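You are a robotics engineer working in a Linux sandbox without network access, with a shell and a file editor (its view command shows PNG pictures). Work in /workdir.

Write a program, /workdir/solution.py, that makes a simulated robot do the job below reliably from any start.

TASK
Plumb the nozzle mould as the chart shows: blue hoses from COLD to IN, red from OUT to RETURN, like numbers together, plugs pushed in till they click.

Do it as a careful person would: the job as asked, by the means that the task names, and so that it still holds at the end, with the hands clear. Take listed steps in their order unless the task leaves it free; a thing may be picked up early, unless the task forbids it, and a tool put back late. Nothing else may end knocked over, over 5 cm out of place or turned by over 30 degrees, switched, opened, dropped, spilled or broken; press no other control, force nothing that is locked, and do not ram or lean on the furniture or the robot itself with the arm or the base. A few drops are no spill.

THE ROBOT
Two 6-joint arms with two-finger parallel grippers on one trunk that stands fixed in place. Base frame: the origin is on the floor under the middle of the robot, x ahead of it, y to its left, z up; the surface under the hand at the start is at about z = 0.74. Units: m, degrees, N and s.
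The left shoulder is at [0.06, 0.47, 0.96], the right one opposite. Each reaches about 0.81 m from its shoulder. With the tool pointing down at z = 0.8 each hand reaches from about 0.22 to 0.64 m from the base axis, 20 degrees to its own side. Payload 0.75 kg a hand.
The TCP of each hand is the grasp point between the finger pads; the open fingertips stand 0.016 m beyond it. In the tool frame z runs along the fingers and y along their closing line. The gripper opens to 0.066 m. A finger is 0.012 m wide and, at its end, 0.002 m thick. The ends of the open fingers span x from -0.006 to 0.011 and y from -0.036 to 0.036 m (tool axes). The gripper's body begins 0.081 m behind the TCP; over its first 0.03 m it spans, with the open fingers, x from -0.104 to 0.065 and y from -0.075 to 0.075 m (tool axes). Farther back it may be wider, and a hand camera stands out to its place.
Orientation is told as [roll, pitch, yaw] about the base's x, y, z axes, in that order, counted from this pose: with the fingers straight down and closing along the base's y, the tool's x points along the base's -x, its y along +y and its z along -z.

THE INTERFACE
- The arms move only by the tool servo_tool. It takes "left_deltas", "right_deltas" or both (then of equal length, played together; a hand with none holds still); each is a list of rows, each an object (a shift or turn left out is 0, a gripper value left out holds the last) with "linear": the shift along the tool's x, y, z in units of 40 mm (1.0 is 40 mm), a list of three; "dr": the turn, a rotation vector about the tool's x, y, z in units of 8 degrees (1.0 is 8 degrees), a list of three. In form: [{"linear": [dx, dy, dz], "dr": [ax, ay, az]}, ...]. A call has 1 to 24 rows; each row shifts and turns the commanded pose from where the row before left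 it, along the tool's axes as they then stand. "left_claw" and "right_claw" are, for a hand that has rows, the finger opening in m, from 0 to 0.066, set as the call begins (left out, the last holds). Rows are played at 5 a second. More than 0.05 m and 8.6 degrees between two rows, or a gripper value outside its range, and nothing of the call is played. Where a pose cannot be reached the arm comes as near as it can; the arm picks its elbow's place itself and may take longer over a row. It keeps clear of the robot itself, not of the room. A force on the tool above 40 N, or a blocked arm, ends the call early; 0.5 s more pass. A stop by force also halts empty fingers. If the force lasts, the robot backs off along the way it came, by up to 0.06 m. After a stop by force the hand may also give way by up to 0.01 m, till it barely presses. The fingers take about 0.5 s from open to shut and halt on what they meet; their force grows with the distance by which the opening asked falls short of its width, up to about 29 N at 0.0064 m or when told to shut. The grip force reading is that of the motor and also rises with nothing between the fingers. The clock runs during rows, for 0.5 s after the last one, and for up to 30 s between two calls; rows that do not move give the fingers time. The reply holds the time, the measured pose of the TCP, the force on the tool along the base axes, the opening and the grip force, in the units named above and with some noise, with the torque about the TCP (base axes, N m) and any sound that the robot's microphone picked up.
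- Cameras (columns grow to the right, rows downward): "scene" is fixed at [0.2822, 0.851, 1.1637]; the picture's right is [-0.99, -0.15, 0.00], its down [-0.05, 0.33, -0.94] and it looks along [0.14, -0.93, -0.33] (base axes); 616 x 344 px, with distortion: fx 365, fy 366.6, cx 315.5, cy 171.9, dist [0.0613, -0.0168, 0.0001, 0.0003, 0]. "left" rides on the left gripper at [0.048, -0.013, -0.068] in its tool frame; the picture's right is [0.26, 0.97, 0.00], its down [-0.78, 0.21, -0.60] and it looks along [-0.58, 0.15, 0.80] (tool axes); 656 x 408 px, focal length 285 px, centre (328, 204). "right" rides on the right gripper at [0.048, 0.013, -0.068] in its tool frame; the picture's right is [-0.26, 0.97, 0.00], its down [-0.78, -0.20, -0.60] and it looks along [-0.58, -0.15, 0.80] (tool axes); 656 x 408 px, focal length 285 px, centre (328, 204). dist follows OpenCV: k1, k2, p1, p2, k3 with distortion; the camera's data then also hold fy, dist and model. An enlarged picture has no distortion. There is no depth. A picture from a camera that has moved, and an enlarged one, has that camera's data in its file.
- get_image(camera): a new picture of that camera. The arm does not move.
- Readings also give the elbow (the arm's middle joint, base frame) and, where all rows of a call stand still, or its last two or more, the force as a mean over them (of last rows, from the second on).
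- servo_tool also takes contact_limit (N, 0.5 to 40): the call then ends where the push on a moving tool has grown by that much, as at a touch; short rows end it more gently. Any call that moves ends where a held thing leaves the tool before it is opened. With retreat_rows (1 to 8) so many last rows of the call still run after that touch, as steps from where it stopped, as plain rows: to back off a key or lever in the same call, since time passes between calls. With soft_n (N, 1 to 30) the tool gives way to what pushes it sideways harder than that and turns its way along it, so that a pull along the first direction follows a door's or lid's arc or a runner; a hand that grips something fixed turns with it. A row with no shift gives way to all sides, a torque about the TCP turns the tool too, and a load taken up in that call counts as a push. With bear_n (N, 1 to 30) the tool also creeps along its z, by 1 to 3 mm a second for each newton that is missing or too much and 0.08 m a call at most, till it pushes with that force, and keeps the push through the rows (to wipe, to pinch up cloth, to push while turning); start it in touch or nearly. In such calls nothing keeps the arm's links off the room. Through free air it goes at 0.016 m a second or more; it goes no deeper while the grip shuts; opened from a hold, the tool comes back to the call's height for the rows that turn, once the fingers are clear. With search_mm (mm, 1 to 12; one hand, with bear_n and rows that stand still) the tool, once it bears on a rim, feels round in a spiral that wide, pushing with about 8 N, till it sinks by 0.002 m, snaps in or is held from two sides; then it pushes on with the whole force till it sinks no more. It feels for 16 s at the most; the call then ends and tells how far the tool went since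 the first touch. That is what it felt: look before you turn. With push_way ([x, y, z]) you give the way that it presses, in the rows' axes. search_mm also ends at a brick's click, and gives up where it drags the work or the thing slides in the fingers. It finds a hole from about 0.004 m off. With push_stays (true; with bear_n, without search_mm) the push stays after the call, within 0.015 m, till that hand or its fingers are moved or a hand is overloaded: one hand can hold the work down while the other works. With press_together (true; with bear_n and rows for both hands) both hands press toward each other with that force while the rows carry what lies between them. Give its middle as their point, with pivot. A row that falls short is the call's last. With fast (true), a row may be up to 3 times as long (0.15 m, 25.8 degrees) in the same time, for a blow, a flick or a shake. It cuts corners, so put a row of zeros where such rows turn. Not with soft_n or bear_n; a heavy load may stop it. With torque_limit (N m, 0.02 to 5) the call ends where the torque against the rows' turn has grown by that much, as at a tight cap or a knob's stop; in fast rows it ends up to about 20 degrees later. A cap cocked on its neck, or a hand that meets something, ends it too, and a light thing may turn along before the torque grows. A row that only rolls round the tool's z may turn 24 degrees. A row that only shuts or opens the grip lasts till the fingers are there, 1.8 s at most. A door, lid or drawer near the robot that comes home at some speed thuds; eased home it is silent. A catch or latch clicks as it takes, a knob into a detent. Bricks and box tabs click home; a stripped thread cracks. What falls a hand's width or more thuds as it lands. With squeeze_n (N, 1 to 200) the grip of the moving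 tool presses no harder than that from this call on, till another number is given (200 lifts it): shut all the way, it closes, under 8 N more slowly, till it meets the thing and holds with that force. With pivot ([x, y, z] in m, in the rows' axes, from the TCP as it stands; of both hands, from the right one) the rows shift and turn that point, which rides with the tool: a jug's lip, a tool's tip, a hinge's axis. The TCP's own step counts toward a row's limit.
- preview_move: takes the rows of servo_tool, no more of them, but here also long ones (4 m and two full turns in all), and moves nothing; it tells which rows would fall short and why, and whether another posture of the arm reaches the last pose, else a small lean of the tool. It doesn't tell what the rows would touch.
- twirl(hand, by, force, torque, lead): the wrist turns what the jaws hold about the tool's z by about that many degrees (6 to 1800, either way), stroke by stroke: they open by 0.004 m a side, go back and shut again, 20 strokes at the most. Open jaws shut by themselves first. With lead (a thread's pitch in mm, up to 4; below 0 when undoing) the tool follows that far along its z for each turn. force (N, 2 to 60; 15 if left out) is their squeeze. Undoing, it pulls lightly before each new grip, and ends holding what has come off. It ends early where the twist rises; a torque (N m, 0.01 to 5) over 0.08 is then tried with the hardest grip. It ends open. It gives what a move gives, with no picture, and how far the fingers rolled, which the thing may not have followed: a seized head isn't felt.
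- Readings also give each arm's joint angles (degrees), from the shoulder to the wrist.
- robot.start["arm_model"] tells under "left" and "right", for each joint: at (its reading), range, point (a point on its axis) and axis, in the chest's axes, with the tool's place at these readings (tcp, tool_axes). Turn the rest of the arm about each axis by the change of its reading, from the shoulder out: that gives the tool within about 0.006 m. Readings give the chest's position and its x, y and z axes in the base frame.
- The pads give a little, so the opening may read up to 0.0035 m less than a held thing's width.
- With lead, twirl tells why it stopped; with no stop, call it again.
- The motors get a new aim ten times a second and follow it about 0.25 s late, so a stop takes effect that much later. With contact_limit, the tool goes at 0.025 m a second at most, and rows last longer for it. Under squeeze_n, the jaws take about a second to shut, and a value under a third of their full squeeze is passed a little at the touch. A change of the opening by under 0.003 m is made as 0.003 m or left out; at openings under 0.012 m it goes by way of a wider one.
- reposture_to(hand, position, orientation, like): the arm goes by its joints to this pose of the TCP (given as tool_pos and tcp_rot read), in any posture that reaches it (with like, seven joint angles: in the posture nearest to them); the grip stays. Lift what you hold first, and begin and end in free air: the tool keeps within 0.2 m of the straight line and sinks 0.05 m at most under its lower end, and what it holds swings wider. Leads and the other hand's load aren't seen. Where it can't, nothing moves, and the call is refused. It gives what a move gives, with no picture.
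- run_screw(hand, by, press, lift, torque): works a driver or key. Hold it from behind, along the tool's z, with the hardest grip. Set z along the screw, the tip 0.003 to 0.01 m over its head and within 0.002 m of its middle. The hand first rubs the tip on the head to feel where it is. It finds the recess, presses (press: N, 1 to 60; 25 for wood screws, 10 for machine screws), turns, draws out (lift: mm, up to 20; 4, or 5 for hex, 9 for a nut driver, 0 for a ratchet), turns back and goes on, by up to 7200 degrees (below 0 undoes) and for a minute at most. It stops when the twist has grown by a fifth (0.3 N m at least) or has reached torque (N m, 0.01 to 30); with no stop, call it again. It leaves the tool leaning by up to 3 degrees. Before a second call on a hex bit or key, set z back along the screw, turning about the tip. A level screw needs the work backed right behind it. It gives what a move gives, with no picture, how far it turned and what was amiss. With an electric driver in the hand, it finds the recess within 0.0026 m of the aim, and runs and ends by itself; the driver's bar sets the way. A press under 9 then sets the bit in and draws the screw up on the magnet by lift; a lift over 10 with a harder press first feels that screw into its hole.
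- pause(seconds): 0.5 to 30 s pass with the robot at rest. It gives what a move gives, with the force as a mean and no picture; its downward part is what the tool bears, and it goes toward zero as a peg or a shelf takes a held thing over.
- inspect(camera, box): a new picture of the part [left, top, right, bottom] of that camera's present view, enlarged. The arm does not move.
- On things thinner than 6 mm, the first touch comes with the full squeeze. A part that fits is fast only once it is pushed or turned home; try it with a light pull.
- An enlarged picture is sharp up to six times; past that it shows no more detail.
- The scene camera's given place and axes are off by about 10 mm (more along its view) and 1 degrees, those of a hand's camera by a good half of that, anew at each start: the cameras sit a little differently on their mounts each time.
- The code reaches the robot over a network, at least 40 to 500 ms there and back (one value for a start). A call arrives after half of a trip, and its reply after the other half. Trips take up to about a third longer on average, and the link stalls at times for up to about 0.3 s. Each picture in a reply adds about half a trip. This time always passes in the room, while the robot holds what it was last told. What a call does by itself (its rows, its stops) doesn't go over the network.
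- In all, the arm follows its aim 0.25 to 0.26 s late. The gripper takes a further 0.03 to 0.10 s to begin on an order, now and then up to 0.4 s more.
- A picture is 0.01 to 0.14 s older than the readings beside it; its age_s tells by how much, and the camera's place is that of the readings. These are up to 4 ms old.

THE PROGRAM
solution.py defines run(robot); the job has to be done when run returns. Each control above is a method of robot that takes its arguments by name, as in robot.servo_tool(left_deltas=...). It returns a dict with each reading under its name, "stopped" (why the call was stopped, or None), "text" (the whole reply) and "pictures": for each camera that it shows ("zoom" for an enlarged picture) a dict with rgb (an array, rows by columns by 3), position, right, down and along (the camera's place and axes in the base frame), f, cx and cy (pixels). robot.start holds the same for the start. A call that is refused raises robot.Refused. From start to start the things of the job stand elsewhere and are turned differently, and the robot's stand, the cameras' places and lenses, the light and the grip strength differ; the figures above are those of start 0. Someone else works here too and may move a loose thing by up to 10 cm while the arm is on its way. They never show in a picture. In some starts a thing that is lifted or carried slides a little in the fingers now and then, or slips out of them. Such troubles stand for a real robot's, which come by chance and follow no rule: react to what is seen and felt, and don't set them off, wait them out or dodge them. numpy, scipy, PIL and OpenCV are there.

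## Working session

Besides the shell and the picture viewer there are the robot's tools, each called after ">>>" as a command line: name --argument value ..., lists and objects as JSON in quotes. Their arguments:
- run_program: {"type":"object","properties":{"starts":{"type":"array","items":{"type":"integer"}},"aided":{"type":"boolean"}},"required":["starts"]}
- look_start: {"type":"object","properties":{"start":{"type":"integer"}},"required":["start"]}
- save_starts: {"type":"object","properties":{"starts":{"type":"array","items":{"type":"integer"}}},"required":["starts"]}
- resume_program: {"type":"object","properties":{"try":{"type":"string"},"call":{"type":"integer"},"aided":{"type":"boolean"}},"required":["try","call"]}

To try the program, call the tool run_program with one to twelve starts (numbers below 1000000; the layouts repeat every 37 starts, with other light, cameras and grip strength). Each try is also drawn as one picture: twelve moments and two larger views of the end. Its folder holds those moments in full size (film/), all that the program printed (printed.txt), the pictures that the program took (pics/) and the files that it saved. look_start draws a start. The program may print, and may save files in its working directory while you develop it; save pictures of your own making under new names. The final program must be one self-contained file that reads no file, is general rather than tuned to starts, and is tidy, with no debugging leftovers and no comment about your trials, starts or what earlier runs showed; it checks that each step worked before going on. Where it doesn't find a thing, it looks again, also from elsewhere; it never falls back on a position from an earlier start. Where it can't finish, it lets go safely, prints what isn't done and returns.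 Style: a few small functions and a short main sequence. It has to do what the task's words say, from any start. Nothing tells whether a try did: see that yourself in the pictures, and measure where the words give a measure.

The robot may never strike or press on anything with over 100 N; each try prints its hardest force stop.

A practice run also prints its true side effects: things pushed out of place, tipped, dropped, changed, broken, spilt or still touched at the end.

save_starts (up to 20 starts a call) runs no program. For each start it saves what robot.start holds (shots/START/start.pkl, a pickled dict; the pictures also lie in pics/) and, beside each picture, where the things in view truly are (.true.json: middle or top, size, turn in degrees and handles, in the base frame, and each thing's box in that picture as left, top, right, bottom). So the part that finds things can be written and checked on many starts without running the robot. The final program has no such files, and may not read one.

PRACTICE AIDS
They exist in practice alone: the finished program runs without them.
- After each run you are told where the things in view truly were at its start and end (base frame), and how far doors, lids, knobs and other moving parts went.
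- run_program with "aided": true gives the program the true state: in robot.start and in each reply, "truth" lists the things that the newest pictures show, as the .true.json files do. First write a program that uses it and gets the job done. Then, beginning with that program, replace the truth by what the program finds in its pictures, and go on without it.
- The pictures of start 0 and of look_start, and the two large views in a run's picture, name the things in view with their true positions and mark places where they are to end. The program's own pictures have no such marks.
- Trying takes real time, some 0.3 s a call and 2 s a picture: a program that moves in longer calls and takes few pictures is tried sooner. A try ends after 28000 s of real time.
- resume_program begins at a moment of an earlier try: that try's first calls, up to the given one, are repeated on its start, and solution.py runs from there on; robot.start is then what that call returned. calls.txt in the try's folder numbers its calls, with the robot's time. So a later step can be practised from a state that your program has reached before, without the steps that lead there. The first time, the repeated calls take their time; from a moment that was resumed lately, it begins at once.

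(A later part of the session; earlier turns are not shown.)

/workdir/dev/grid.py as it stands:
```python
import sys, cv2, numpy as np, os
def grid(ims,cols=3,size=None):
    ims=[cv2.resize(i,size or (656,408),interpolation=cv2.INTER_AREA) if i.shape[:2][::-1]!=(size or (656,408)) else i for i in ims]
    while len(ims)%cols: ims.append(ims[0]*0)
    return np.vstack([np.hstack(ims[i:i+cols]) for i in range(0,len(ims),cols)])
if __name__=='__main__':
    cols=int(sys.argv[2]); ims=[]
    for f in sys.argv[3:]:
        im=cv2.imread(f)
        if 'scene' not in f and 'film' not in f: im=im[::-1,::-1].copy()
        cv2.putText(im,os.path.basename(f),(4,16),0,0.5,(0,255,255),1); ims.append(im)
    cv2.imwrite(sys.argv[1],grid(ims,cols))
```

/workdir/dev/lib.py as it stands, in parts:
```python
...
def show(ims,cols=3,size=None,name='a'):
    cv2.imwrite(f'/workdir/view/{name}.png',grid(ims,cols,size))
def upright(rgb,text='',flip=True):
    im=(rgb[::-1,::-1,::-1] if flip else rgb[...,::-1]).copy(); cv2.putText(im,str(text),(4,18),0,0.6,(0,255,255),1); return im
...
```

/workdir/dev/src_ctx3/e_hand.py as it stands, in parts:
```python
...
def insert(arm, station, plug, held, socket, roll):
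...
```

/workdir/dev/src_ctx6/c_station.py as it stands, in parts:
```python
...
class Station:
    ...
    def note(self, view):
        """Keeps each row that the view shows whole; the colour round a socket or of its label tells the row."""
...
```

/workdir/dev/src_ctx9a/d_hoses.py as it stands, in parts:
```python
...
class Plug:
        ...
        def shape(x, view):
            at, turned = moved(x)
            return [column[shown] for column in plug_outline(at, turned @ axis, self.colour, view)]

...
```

>>> run_program --starts '[2035,2048,2059,2063,2067,2069,2070,2071]' --aided false

```text
start 2035: the program ran to its end; ended at 1206 s after 567 calls; force stops 0; side effects: none; picture: runs/054_start2035/film.png
truly, at the start (base frame, m): blue hose middle [0.428, 0.173, 0.748]; blue hose plug middle [0.467, 0.358, 0.748], turned -41.0 degrees; blue hose plug middle [0.512, 0.002, 0.748], turned -129.0 degrees; blue hose middle [0.341, 0.155, 0.745]; blue hose plug middle [0.404, 0.332, 0.748], turned -48.0 degrees; blue hose plug middle [0.41, -0.019, 0.748], turned -130.0 degrees; blue hose middle [0.436, 0.157, 0.745]; blue hose plug middle [0.509, 0.33, 0.748], turned -50.0 degrees; blue hose plug middle [0.496, -0.019, 0.748], turned -131.0 degrees; red hose middle [0.246, -0.261, 0.743]; red hose plug middle [0.296, -0.081, 0.748], turned -44.0 degrees; red hose plug middle [0.327, -0.43, 0.748], turned -126.0 degrees; red hose middle [0.441, -0.351, 0.745]; red hose plug middle [0.489, -0.17, 0.748], turned -43.0 degrees; red hose plug middle [0.525, -0.519, 0.748], turned -124.0 degrees; red hose middle [0.385, -0.277, 0.747]
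truly, at the end (base frame, m): blue hose middle [0.453, 0.177, 0.778]; blue hose plug middle [0.545, 0.3, 0.79], turned -90.0 degrees; blue hose plug middle [0.545, 0.053, 0.79], turned -91.0 degrees; blue hose middle [0.453, 0.086, 0.782]; blue hose plug middle [0.545, 0.21, 0.79], turned -90.0 degrees; blue hose plug middle [0.545, -0.038, 0.79], turned -89.0 degrees; blue hose middle [0.455, 0.132, 0.773]; blue hose plug middle [0.545, 0.255, 0.79], turned -90.0 degrees; blue hose plug middle [0.545, 0.008, 0.79], turned -91.0 degrees; red hose middle [0.452, -0.207, 0.782]; red hose plug middle [0.545, -0.083, 0.79], turned -89.0 degrees; red hose plug middle [0.544, -0.33, 0.79], turned -90.0 degrees; red hose middle [0.454, -0.296, 0.775]; red hose plug middle [0.545, -0.173, 0.79], turned -90.0 degrees; red hose plug middle [0.545, -0.42, 0.79], turned -89.0 degrees; red hose middle [0.453, -0.251, 0.779]

start 2048: the program ran to its end; ended at 1208 s after 619 calls; force stops 0; side effects: none; picture: runs/054_start2048/film.png
truly, at the start (base frame, m): blue hose middle [0.3, 0.16, 0.752]; blue hose plug middle [0.337, 0.336, 0.748], turned -45.0 degrees; blue hose plug middle [0.408, 0.016, 0.748], turned -110.0 degrees; blue hose middle [0.317, 0.193, 0.747]; blue hose plug middle [0.431, 0.338, 0.748], turned -69.0 degrees; blue hose plug middle [0.34, 0.01, 0.748], turned -142.0 degrees; blue hose middle [0.324, 0.113, 0.745]; blue hose plug middle [0.418, 0.276, 0.748], turned -58.0 degrees; blue hose plug middle [0.362, -0.069, 0.748], turned -138.0 degrees; red hose middle [0.274, -0.386, 0.745]; red hose plug middle [0.384, -0.232, 0.748], turned -62.0 degrees; red hose plug middle [0.292, -0.57, 0.748], turned -143.0 degrees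; red hose middle [0.258, -0.314, 0.748]; red hose plug middle [0.34, -0.152, 0.748], turned -60.0 degrees; red hose plug middle [0.317, -0.49, 0.748], turned -133.0 degrees; red hose middle [0.252, -0.27, 0.749]
truly, at the end (base frame, m): blue hose middle [0.353, 0.126, 0.783]; blue hose plug middle [0.445, 0.25, 0.79], turned -91.0 degrees; blue hose plug middle [0.445, 0.002, 0.79], turned -90.0 degrees; blue hose middle [0.353, 0.081, 0.778]; blue hose plug middle [0.445, 0.205, 0.79], turned -91.0 degrees; blue hose plug middle [0.445, -0.043, 0.79], turned -90.0 degrees; blue hose middle [0.354, 0.036, 0.775]; blue hose plug middle [0.445, 0.16, 0.79], turned -90.0 degrees; blue hose plug middle [0.445, -0.088, 0.79], turned -90.0 degrees; red hose middle [0.354, -0.347, 0.775]; red hose plug middle [0.445, -0.223, 0.79], turned -89.0 degrees; red hose plug middle [0.445, -0.47, 0.79], turned -90.0 degrees; red hose middle [0.353, -0.301, 0.779]; red hose plug middle [0.445, -0.178, 0.79], turned -89.0 degrees; red hose plug middle [0.445, -0.425, 0.79], turned -90.0 degrees; red hose middle [0.353, -0.257, 0.782]

start 2059: the program ran to its end; ended at 1144 s after 608 calls; force stops 0; side effects: none; picture: runs/054_start2059/film.png
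truly, at the start (base frame, m): blue hose middle [0.387, 0.242, 0.751]; blue hose plug middle [0.48, 0.404, 0.748], turned -59.0 degrees; blue hose plug middle [0.421, 0.058, 0.748], turned -141.0 degrees; blue hose middle [0.295, 0.147, 0.745]; blue hose plug middle [0.347, 0.327, 0.748], turned -44.0 degrees; blue hose plug middle [0.375, -0.023, 0.748], turned -126.0 degrees; blue hose middle [0.363, 0.166, 0.745]; blue hose plug middle [0.408, 0.348, 0.748], turned -42.0 degrees; blue hose plug middle [0.449, 0.0, 0.748], turned -124.0 degrees; red hose middle [0.339, -0.287, 0.75]; red hose plug middle [0.486, -0.168, 0.748], turned -78.0 degrees; red hose plug middle [0.295, -0.471, 0.748], turned -166.0 degrees; red hose middle [0.32, -0.285, 0.745]; red hose plug middle [0.386, -0.109, 0.748], turned -49.0 degrees; red hose plug middle [0.386, -0.461, 0.748], turned -132.0 degrees; red hose middle [0.383, -0.267, 0.745]
truly, at the end (base frame, m): blue hose middle [0.404, 0.177, 0.781]; blue hose plug middle [0.495, 0.3, 0.79], turned -91.0 degrees; blue hose plug middle [0.495, 0.053, 0.79], turned -91.0 degrees; blue hose middle [0.402, 0.086, 0.783]; blue hose plug middle [0.494, 0.21, 0.79], turned -90.0 degrees; blue hose plug middle [0.495, -0.037, 0.79], turned -90.0 degrees; blue hose middle [0.403, 0.131, 0.78]; blue hose plug middle [0.495, 0.255, 0.79], turned -90.0 degrees; blue hose plug middle [0.495, 0.008, 0.79], turned -90.0 degrees; red hose middle [0.403, -0.296, 0.782]; red hose plug middle [0.495, -0.173, 0.79], turned -90.0 degrees; red hose plug middle [0.495, -0.42, 0.79], turned -90.0 degrees; red hose middle [0.403, -0.207, 0.778]; red hose plug middle [0.495, -0.083, 0.79], turned -89.0 degrees; red hose plug middle [0.494,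 -0.33, 0.79], turned -89.0 degrees; red hose middle [0.404, -0.252, 0.775]

start 2063: the program ran to its end; ended at 1154 s after 535 calls; force stops 0; side effects: none; picture: runs/054_start2063/film.png
truly, at the start (base frame, m): blue hose middle [0.355, 0.308, 0.745]; blue hose plug middle [0.345, 0.496, 0.748], turned -26.0 degrees; blue hose plug middle [0.482, 0.167, 0.748], turned -112.0 degrees; blue hose middle [0.349, 0.275, 0.748]; blue hose plug middle [0.428, 0.449, 0.748], turned -50.0 degrees; blue hose plug middle [0.394, 0.091, 0.748], turned -138.0 degrees; blue hose middle [0.424, 0.285, 0.748]; blue hose plug middle [0.469, 0.468, 0.748], turned -42.0 degrees; blue hose plug middle [0.508, 0.119, 0.749], turned -124.0 degrees; red hose middle [0.427, -0.227, 0.745]; red hose plug middle [0.532, -0.068, 0.748], turned -59.0 degrees; red hose plug middle [0.444, -0.415, 0.748], turned -146.0 degrees; red hose middle [0.266, -0.144, 0.745]; red hose plug middle [0.295, 0.042, 0.748], turned -37.0 degrees; red hose plug middle [0.367, -0.3, 0.748], turned -117.0 degrees; red hose middle [0.408, -0.202, 0.748]
truly, at the end (base frame, m): blue hose middle [0.454, 0.276, 0.775]; blue hose plug middle [0.544, 0.4, 0.79], turned -91.0 degrees; blue hose plug middle [0.545, 0.153, 0.79], turned -91.0 degrees; blue hose middle [0.453, 0.232, 0.784]; blue hose plug middle [0.545, 0.355, 0.79], turned -90.0 degrees; blue hose plug middle [0.545, 0.107, 0.79], turned -90.0 degrees; blue hose middle [0.453, 0.186, 0.783]; blue hose plug middle [0.544, 0.31, 0.79], turned -90.0 degrees; blue hose plug middle [0.545, 0.063, 0.79], turned -91.0 degrees; red hose middle [0.454, -0.197, 0.774]; red hose plug middle [0.545, -0.073, 0.79],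 turned -89.0 degrees; red hose plug middle [0.544, -0.32, 0.79], turned -90.0 degrees; red hose middle [0.453, -0.151, 0.782]; red hose plug middle [0.545, -0.028, 0.79], turned -90.0 degrees; red hose plug middle [0.544, -0.275, 0.79], turned -90.0 degrees; red hose middle [0.453, -0.107, 0.778]

start 2067: the program ran to its end; ended at 966 s after 547 calls; force stops 0; side effects: none; picture: runs/054_start2067/film.png
truly, at the start (base frame, m): blue hose middle [0.45, 0.225, 0.745]; blue hose plug middle [0.523, 0.396, 0.748], turned -53.0 degrees; blue hose plug middle [0.511, 0.047, 0.748], turned -134.0 degrees; blue hose middle [0.336, 0.147, 0.745]; blue hose plug middle [0.4, 0.323, 0.748], turned -48.0 degrees; blue hose plug middle [0.404, -0.028, 0.748], turned -130.0 degrees; blue hose middle [0.442, 0.141, 0.748]; blue hose plug middle [0.521, 0.311, 0.748], turned -53.0 degrees; blue hose plug middle [0.493, -0.04, 0.748], turned -136.0 degrees; red hose middle [0.347, -0.343, 0.746]; red hose plug middle [0.477, -0.219, 0.748], turned -80.0 degrees; red hose plug middle [0.36, -0.522, 0.748], turned -142.0 degrees; red hose middle [0.347, -0.256, 0.748]; red hose plug middle [0.43, -0.096, 0.748], turned -62.0 degrees; red hose plug middle [0.412, -0.427, 0.748], turned -129.0 degrees; red hose middle [0.43, -0.307, 0.745]
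truly, at the end (base frame, m): blue hose middle [0.453, 0.177, 0.775]; blue hose plug middle [0.544, 0.3, 0.79], turned -90.0 degrees; blue hose plug middle [0.545, 0.053, 0.79], turned -91.0 degrees; blue hose middle [0.452, 0.086, 0.783]; blue hose plug middle [0.544, 0.21, 0.79], turned -90.0 degrees; blue hose plug middle [0.545, -0.038, 0.79], turned -89.0 degrees; blue hose middle [0.453, 0.132, 0.78]; blue hose plug middle [0.545, 0.255, 0.79], turned -90.0 degrees; blue hose plug middle [0.545, 0.008, 0.79], turned -92.0 degrees; red hose middle [0.453, -0.296, 0.779]; red hose plug middle [0.545, -0.173, 0.79], turned -90.0 degrees; red hose plug middle [0.545, -0.42, 0.79], turned -89.0 degrees; red hose middle [0.453, -0.207, 0.783]; red hose plug middle [0.545, -0.083, 0.79], turned -90.0 degrees; red hose plug middle [0.545, -0.33, 0.79], turned -90.0 degrees; red hose middle [0.454, -0.251, 0.775]

start 2069: the program ran to its end; ended at 1094 s after 619 calls; force stops 0; side effects: none; picture: runs/054_start2069/film.png
truly, at the start (base frame, m): blue hose middle [0.317, 0.276, 0.747]; blue hose plug middle [0.341, 0.455, 0.748], turned -41.0 degrees; blue hose plug middle [0.434, 0.133, 0.748], turned -112.0 degrees; blue hose middle [0.295, 0.186, 0.748]; blue hose plug middle [0.369, 0.355, 0.748], turned -54.0 degrees; blue hose plug middle [0.362, 0.015, 0.748], turned -128.0 degrees; blue hose middle [0.371, 0.208, 0.745]; blue hose plug middle [0.434, 0.383, 0.748], turned -51.0 degrees; blue hose plug middle [0.438, 0.029, 0.748], turned -136.0 degrees; red hose middle [0.378, -0.35, 0.748]; red hose plug middle [0.438, -0.173, 0.748], turned -47.0 degrees; red hose plug middle [0.452, -0.52, 0.748], turned -126.0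 degrees; red hose middle [0.247, -0.206, 0.745]; red hose plug middle [0.357, -0.054, 0.748], turned -64.0 degrees; red hose plug middle [0.264, -0.393, 0.748], turned -146.0 degrees; red hose middle [0.377, -0.278, 0.745]
truly, at the end (base frame, m): blue hose middle [0.404, 0.226, 0.778]; blue hose plug middle [0.495, 0.35, 0.79], turned -90.0 degrees; blue hose plug middle [0.495, 0.103, 0.79], turned -91.0 degrees; blue hose middle [0.403, 0.137, 0.782]; blue hose plug middle [0.495, 0.26, 0.79], turned -91.0 degrees; blue hose plug middle [0.495, 0.013, 0.79], turned -91.0 degrees; blue hose middle [0.404, 0.182, 0.773]; blue hose plug middle [0.495, 0.305, 0.79], turned -90.0 degrees; blue hose plug middle [0.495, 0.058, 0.79], turned -91.0 degrees; red hose middle [0.403, -0.246, 0.779]; red hose plug middle [0.495, -0.123, 0.79], turned -90.0 degrees; red hose plug middle [0.495, -0.37, 0.79], turned -89.0 degrees; red hose middle [0.403, -0.156, 0.783]; red hose plug middle [0.495, -0.033, 0.79], turned -89.0 degrees; red hose plug middle [0.495, -0.28, 0.79], turned -90.0 degrees; red hose middle [0.404, -0.202, 0.775]

start 2070: the program ran to its end; ended at 1107 s after 584 calls; force stops 0; side effects: none; picture: runs/054_start2070/film.png
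truly, at the start (base frame, m): blue hose middle [0.387, 0.274, 0.745]; blue hose plug middle [0.47, 0.44, 0.748], turned -58.0 degrees; blue hose plug middle [0.437, 0.092, 0.748], turned -138.0 degrees; blue hose middle [0.3, 0.208, 0.745]; blue hose plug middle [0.36, 0.386, 0.748], turned -47.0 degrees; blue hose plug middle [0.371, 0.035, 0.748], turned -129.0 degrees; blue hose middle [0.397, 0.241, 0.748]; blue hose plug middle [0.49, 0.406, 0.748], turned -55.0 degrees; blue hose plug middle [0.433, 0.058, 0.748], turned -140.0 degrees; red hose middle [0.407, -0.326, 0.748]; red hose plug middle [0.421, -0.135, 0.748], turned -29.0 degrees; red hose plug middle [0.509, -0.486, 0.748], turned -119.0 degrees; red hose middle [0.374, -0.293, 0.749]; red hose plug middle [0.462, -0.127, 0.748], turned -56.0 degrees; red hose plug middle [0.417, -0.472, 0.748], turned -137.0 degrees; red hose middle [0.384, -0.244, 0.745]
truly, at the end (base frame, m): blue hose middle [0.404, 0.227, 0.776]; blue hose plug middle [0.495, 0.35, 0.79], turned -90.0 degrees; blue hose plug middle [0.495, 0.103, 0.79], turned -91.0 degrees; blue hose middle [0.403, 0.136, 0.783]; blue hose plug middle [0.494, 0.26, 0.79], turned -90.0 degrees; blue hose plug middle [0.495, 0.013, 0.79], turned -90.0 degrees; blue hose middle [0.403, 0.181, 0.78]; blue hose plug middle [0.495, 0.305, 0.79], turned -90.0 degrees; blue hose plug middle [0.495, 0.058, 0.79], turned -91.0 degrees; red hose middle [0.403, -0.246, 0.779]; red hose plug middle [0.495, -0.123, 0.79], turned -90.0 degrees; red hose plug middle [0.494, -0.37, 0.79], turned -89.0 degrees; red hose middle [0.402, -0.205, 0.786]; red hose plug middle [0.495, -0.078, 0.79], turned -89.0 degrees; red hose plug middle [0.495, -0.325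, 0.79], turned -90.0 degrees; red hose middle [0.404, -0.156, 0.775]

start 2071: the program ran to its end; ended at 1072 s after 598 calls; force stops 0; side effects: none; picture: runs/054_start2071/film.png
truly, at the start (base frame, m): blue hose middle [0.444, 0.216, 0.745]; blue hose plug middle [0.501, 0.395, 0.748], turned -48.0 degrees; blue hose plug middle [0.508, 0.044, 0.748], turned -130.0 degrees; blue hose middle [0.329, 0.146, 0.745]; blue hose plug middle [0.392, 0.32, 0.748], turned -51.0 degrees; blue hose plug middle [0.399, -0.031, 0.748], turned -133.0 degrees; blue hose middle [0.295, 0.097, 0.748]; blue hose plug middle [0.413, 0.239, 0.748], turned -70.0 degrees; blue hose plug middle [0.313, -0.085, 0.748], turned -143.0 degrees; red hose middle [0.304, -0.275, 0.745]; red hose plug middle [0.38, -0.103, 0.748], turned -52.0 degrees; red hose plug middle [0.36, -0.454, 0.748], turned -134.0 degrees; red hose middle [0.409, -0.236, 0.745]; red hose plug middle [0.434, -0.052, 0.748], turned -39.0 degrees; red hose plug middle [0.513, -0.393, 0.748], turned -119.0 degrees; red hose middle [0.421, -0.228, 0.748]
truly, at the end (base frame, m): blue hose middle [0.457, 0.175, 0.781]; blue hose plug middle [0.545, 0.3, 0.79], turned -90.0 degrees; blue hose plug middle [0.545, 0.053, 0.79], turned -92.0 degrees; blue hose middle [0.454, 0.132, 0.777]; blue hose plug middle [0.545, 0.255, 0.79], turned -90.0 degrees; blue hose plug middle [0.545, 0.008, 0.79], turned -91.0 degrees; blue hose middle [0.454, 0.081, 0.779]; blue hose plug middle [0.545, 0.21, 0.79], turned -90.0 degrees; blue hose plug middle [0.544, -0.038, 0.79], turned -89.0 degrees; red hose middle [0.453, -0.206, 0.783]; red hose plug middle [0.545, -0.083, 0.79], turned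 -90.0 degrees; red hose plug middle [0.545, -0.33, 0.79], turned -90.0 degrees; red hose middle [0.453, -0.294, 0.779]; red hose plug middle [0.545, -0.172, 0.79], turned -90.0 degrees; red hose plug middle [0.545, -0.42, 0.79], turned -92.0 degrees; red hose middle [0.454, -0.251, 0.776]
```

```bash
cd /workdir; for d in runs/053_* runs/054_*; do echo "$d printed=[$(cat $d/printed.txt | head -3)] previews=$(grep -c preview $d/calls.txt) $(cmp -s $d/solution.py solution.py && echo same)"; done
```

```text
runs/053_start2001 printed=[] previews=12 same
runs/053_start2005 printed=[] previews=31 same
runs/053_start2009 printed=[] previews=12 same
runs/053_start2013 printed=[] previews=12 same
runs/053_start2017 printed=[] previews=18 same
runs/053_start2021 printed=[] previews=12 same
runs/053_start2025 printed=[] previews=12 same
runs/053_start2029 printed=[] previews=12 same
runs/054_start2035 printed=[] previews=12 same
runs/054_start2048 printed=[] previews=25 same
runs/054_start2059 printed=[] previews=12 same
runs/054_start2063 printed=[] previews=12 same
runs/054_start2067 printed=[] previews=12 same
runs/054_start2069 printed=[] previews=13 same
runs/054_start2070 printed=[] previews=12 same
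runs/054_start2071 printed=[] previews=14 same
```

```bash
cd /workdir; python3 - <<'E'
import sys,glob,os,re; sys.path.insert(0,'dev')
from lib import *
ims=[]
for d in sorted(glob.glob('runs/05[34]_*')):
    C=[l.split() for l in open(d+'/calls.txt')]; s=''.join(c[3][0] for c in C)
    pics=sorted(glob.glob(d+'/pics/*.png'),key=lambda f:int(os.path.basename(f).split('_')[0]))
    shots=[i for i,c in enumerate(s) if c in 'ig']
    moves=[m for m in re.finditer(r'p+[sir]*?r(?=s*i.?i|s*$|s*g|s+p)',s)]
    out=[]
    for m in moves:
        body=m.group().lstrip('p'); n=body.count('i'); tail=len(body)-body.rfind('i')
        out.append(f'{n}/{tail}')
        if n>=1 and tail<12 and len(pics)==len(shots):
            k=shots.index(m.start()+m.group().rfind('i')); ims.append(upright(cv2.imread(pics[k])[...,::-1],d[-4:]+f' call {shots[k]+1}'))
    print(d[-4:],len(pics),len(shots),len(moves),' '.join(out))
if ims: show(ims,4,(400,249),'a')
print(len(ims))
ends=[]
for d in sorted(glob.glob('runs/05[34]_*')):
    f=sorted(glob.glob(d+'/film/*'))
    im=cv2.imread(d+'/film.png'); h=im.shape[0]
    ends.append(upright(im[400:590,960+60:1280-40][...,::-1],d[-4:],False))
show(ends,4,(440,380),'b'); print(f)
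E
```

```text
2001 129 126 12 2/19 2/17 2/17 2/16 2/16 2/16 2/16 2/16 2/17 2/17 2/19 2/19
2005 153 150 12 2/17 2/18 2/16 2/16 2/18 2/19 2/16 2/15 2/20 2/23 2/17 2/16
2009 129 126 12 2/19 2/15 2/16 2/15 2/17 2/16 2/19 2/16 2/16 2/16 2/17 2/17
2013 138 135 12 2/16 2/20 2/14 2/15 2/18 2/22 2/16 2/15 2/16 2/15 2/19 2/19
2017 130 127 12 4/10 2/15 2/16 2/16 2/14 2/18 2/16 2/16 2/15 2/17 2/16 2/18
2021 135 132 12 2/16 2/19 3/17 2/16 2/19 2/16 2/19 2/20 2/17 2/15 2/16 2/17
2025 140 137 12 2/15 2/18 2/23 2/15 2/18 3/20 2/18 2/16 2/17 2/16 2/20 2/18
2029 154 151 12 2/16 2/17 2/15 2/18 2/15 2/16 2/17 2/17 2/18 2/17 2/16 2/17
2035 134 131 12 2/16 2/15 2/19 2/17 2/14 2/17 2/22 2/16 2/19 2/16 2/15 2/15
2048 141 138 13 2/5 2/17 2/21 2/23 2/17 2/17 2/18 2/16 2/22 2/17 2/13 2/15 2/17
2059 159 156 12 2/16 2/17 2/15 2/15 2/16 2/19 2/17 2/17 2/16 2/15 2/15 2/16
2063 129 126 12 2/15 2/16 2/15 2/15 2/15 2/16 2/16 2/18 2/18 2/14 2/16 2/16
2067 129 126 12 2/16 2/14 2/16 2/15 2/16 2/16 2/15 2/15 2/17 2/16 2/20 2/18
2069 150 147 13 2/21 2/20 2/16 2/15 2/20 2/19 2/5 2/14 2/17 2/16 2/15 2/15 2/17
2070 135 132 12 3/19 2/14 2/17 2/19 2/17 2/15 2/17 2/17 3/18 2/17 2/16 2/17
2071 144 141 13 2/16 2/17 2/14 2/17 2/16 2/17 2/19 2/18 0/11 2/14 2/16 2/16 2/18
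0
['runs/054_start2071/film/00_0s.png', 'runs/054_start2071/film/01_42s.png', 'runs/054_start2071/film/02_68s.png', 'runs/054_start2071/film/03_105s.png', 'runs/054_start2071/film/04_182s.png', 'runs/054_start2071/film/05_271s.png', 'runs/054_start2071/film/06_336s.png', 'runs/054_start2071/film/07_464s.png', 'runs/054_start2071/film/08_640s.png', 'runs/054_start2071/film/09_832s.png', 'runs/054_start2071/film/10_925s.png', 'runs/054_start2071/film/11_1072s.png']
```

```bash
cd /workdir; python3 - <<'E'
import sys,glob,os,re; sys.path.insert(0,'dev')
from lib import *
ims=[]
for d in sorted(glob.glob('runs/05[34]_*')):
    if d[-4:] not in('2017','2048','2069','2071'): continue
    C=[l.split() for l in open(d+'/calls.txt')]; s=''.join(c[3][0] for c in C)
    pics=sorted(glob.glob(d+'/pics/*.png'),key=lambda f:int(os.path.basename(f).split('_')[0]))[3:]
    shots=[i for i,c in enumerate(s) if c in 'ig']
    for m in re.finditer(r'p+[sir]*?r(?=s*i.?i|s*$|s*g|s+p)',s):
        body=m.group().lstrip('p'); tail=len(body)-body.rfind('i')
        if tail<12:
            print(d[-4:],m.start(),m.group())
            ks=[k for k,c in enumerate(shots) if m.start()<c<m.end()]
            if ks:
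                for k in (ks if len(ks)>2 else ks+[ks[-1]+2,ks[-1]+3]): ims.append(upright(cv2.imread(pics[k])[...,::-1],d[-4:]+f' call {shots[k]+1}'))
show(ims,4,(400,249),'a')
E
```

```text
2017 80 psssisssssisssssssississssssssr
2048 83 pssissssssisssr
2069 386 pssisssssisssr
2071 438 ppsssssssssr
```

View /workdir/view/a.png

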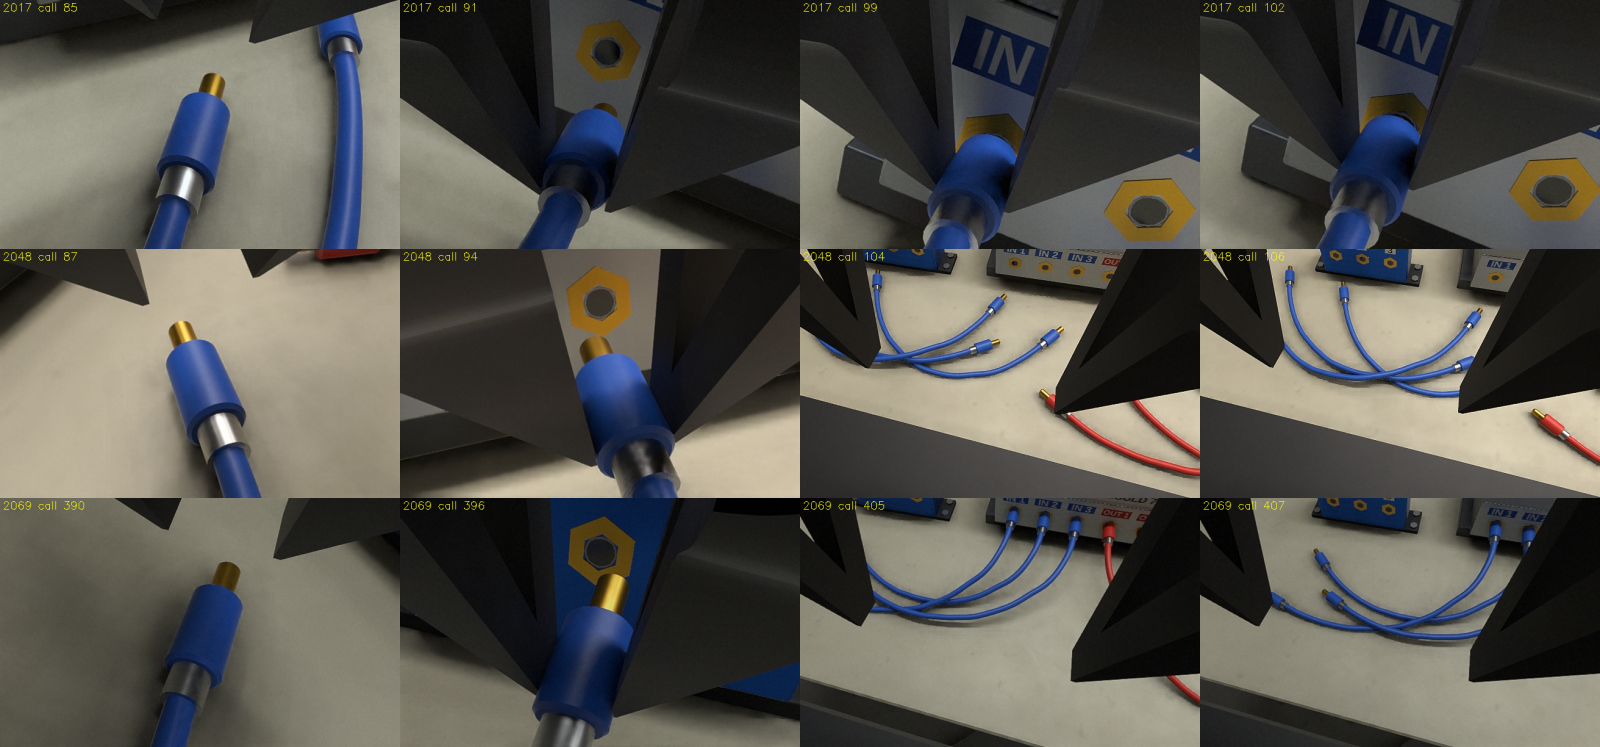

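View /workdir/runs/054_start2071/film.png

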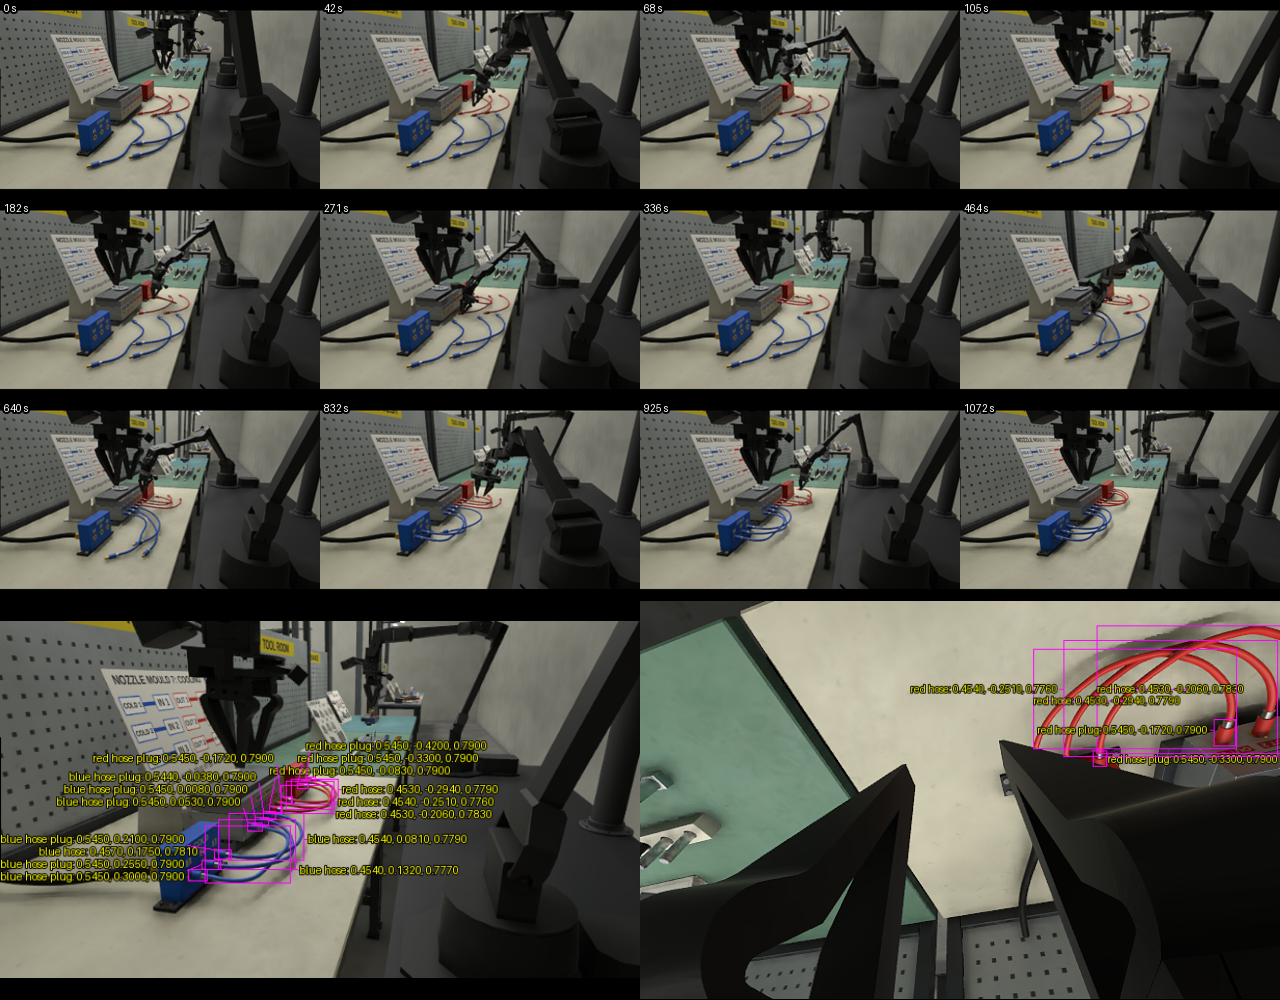

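```bash
cd /workdir; md5sum solution.py dev/solution_final_b.py; grep -c "note(\|pickle\|open(" solution.py; grep -l "Not done\|Traceback" runs/03[0-9]_*/printed.txt runs/0[45]*/printed.txt; ls runs | cut -c1-3 | sort | uniq -c | tail -25 | tr '\n' ';'
```

```text
f26759796ce23d3e8e161f4e232e4468  solution.py
f26759796ce23d3e8e161f4e232e4468  dev/solution_final_b.py
0
runs/030_start11/printed.txt
runs/036_start47/printed.txt
runs/038_start47/printed.txt
runs/039_start47/printed.txt
runs/041_start47/printed.txt
      1 030;      1 031;      8 032;      8 033;      8 034;      8 035;      8 036;      1 037;      1 038;      1 039;      1 040;      1 041;      1 042;      1 043;      8 044;      1 045;      1 046;      8 047;      8 048;      8 049;      8 050;      1 051;      8 052;      8 053;      8 054;
```

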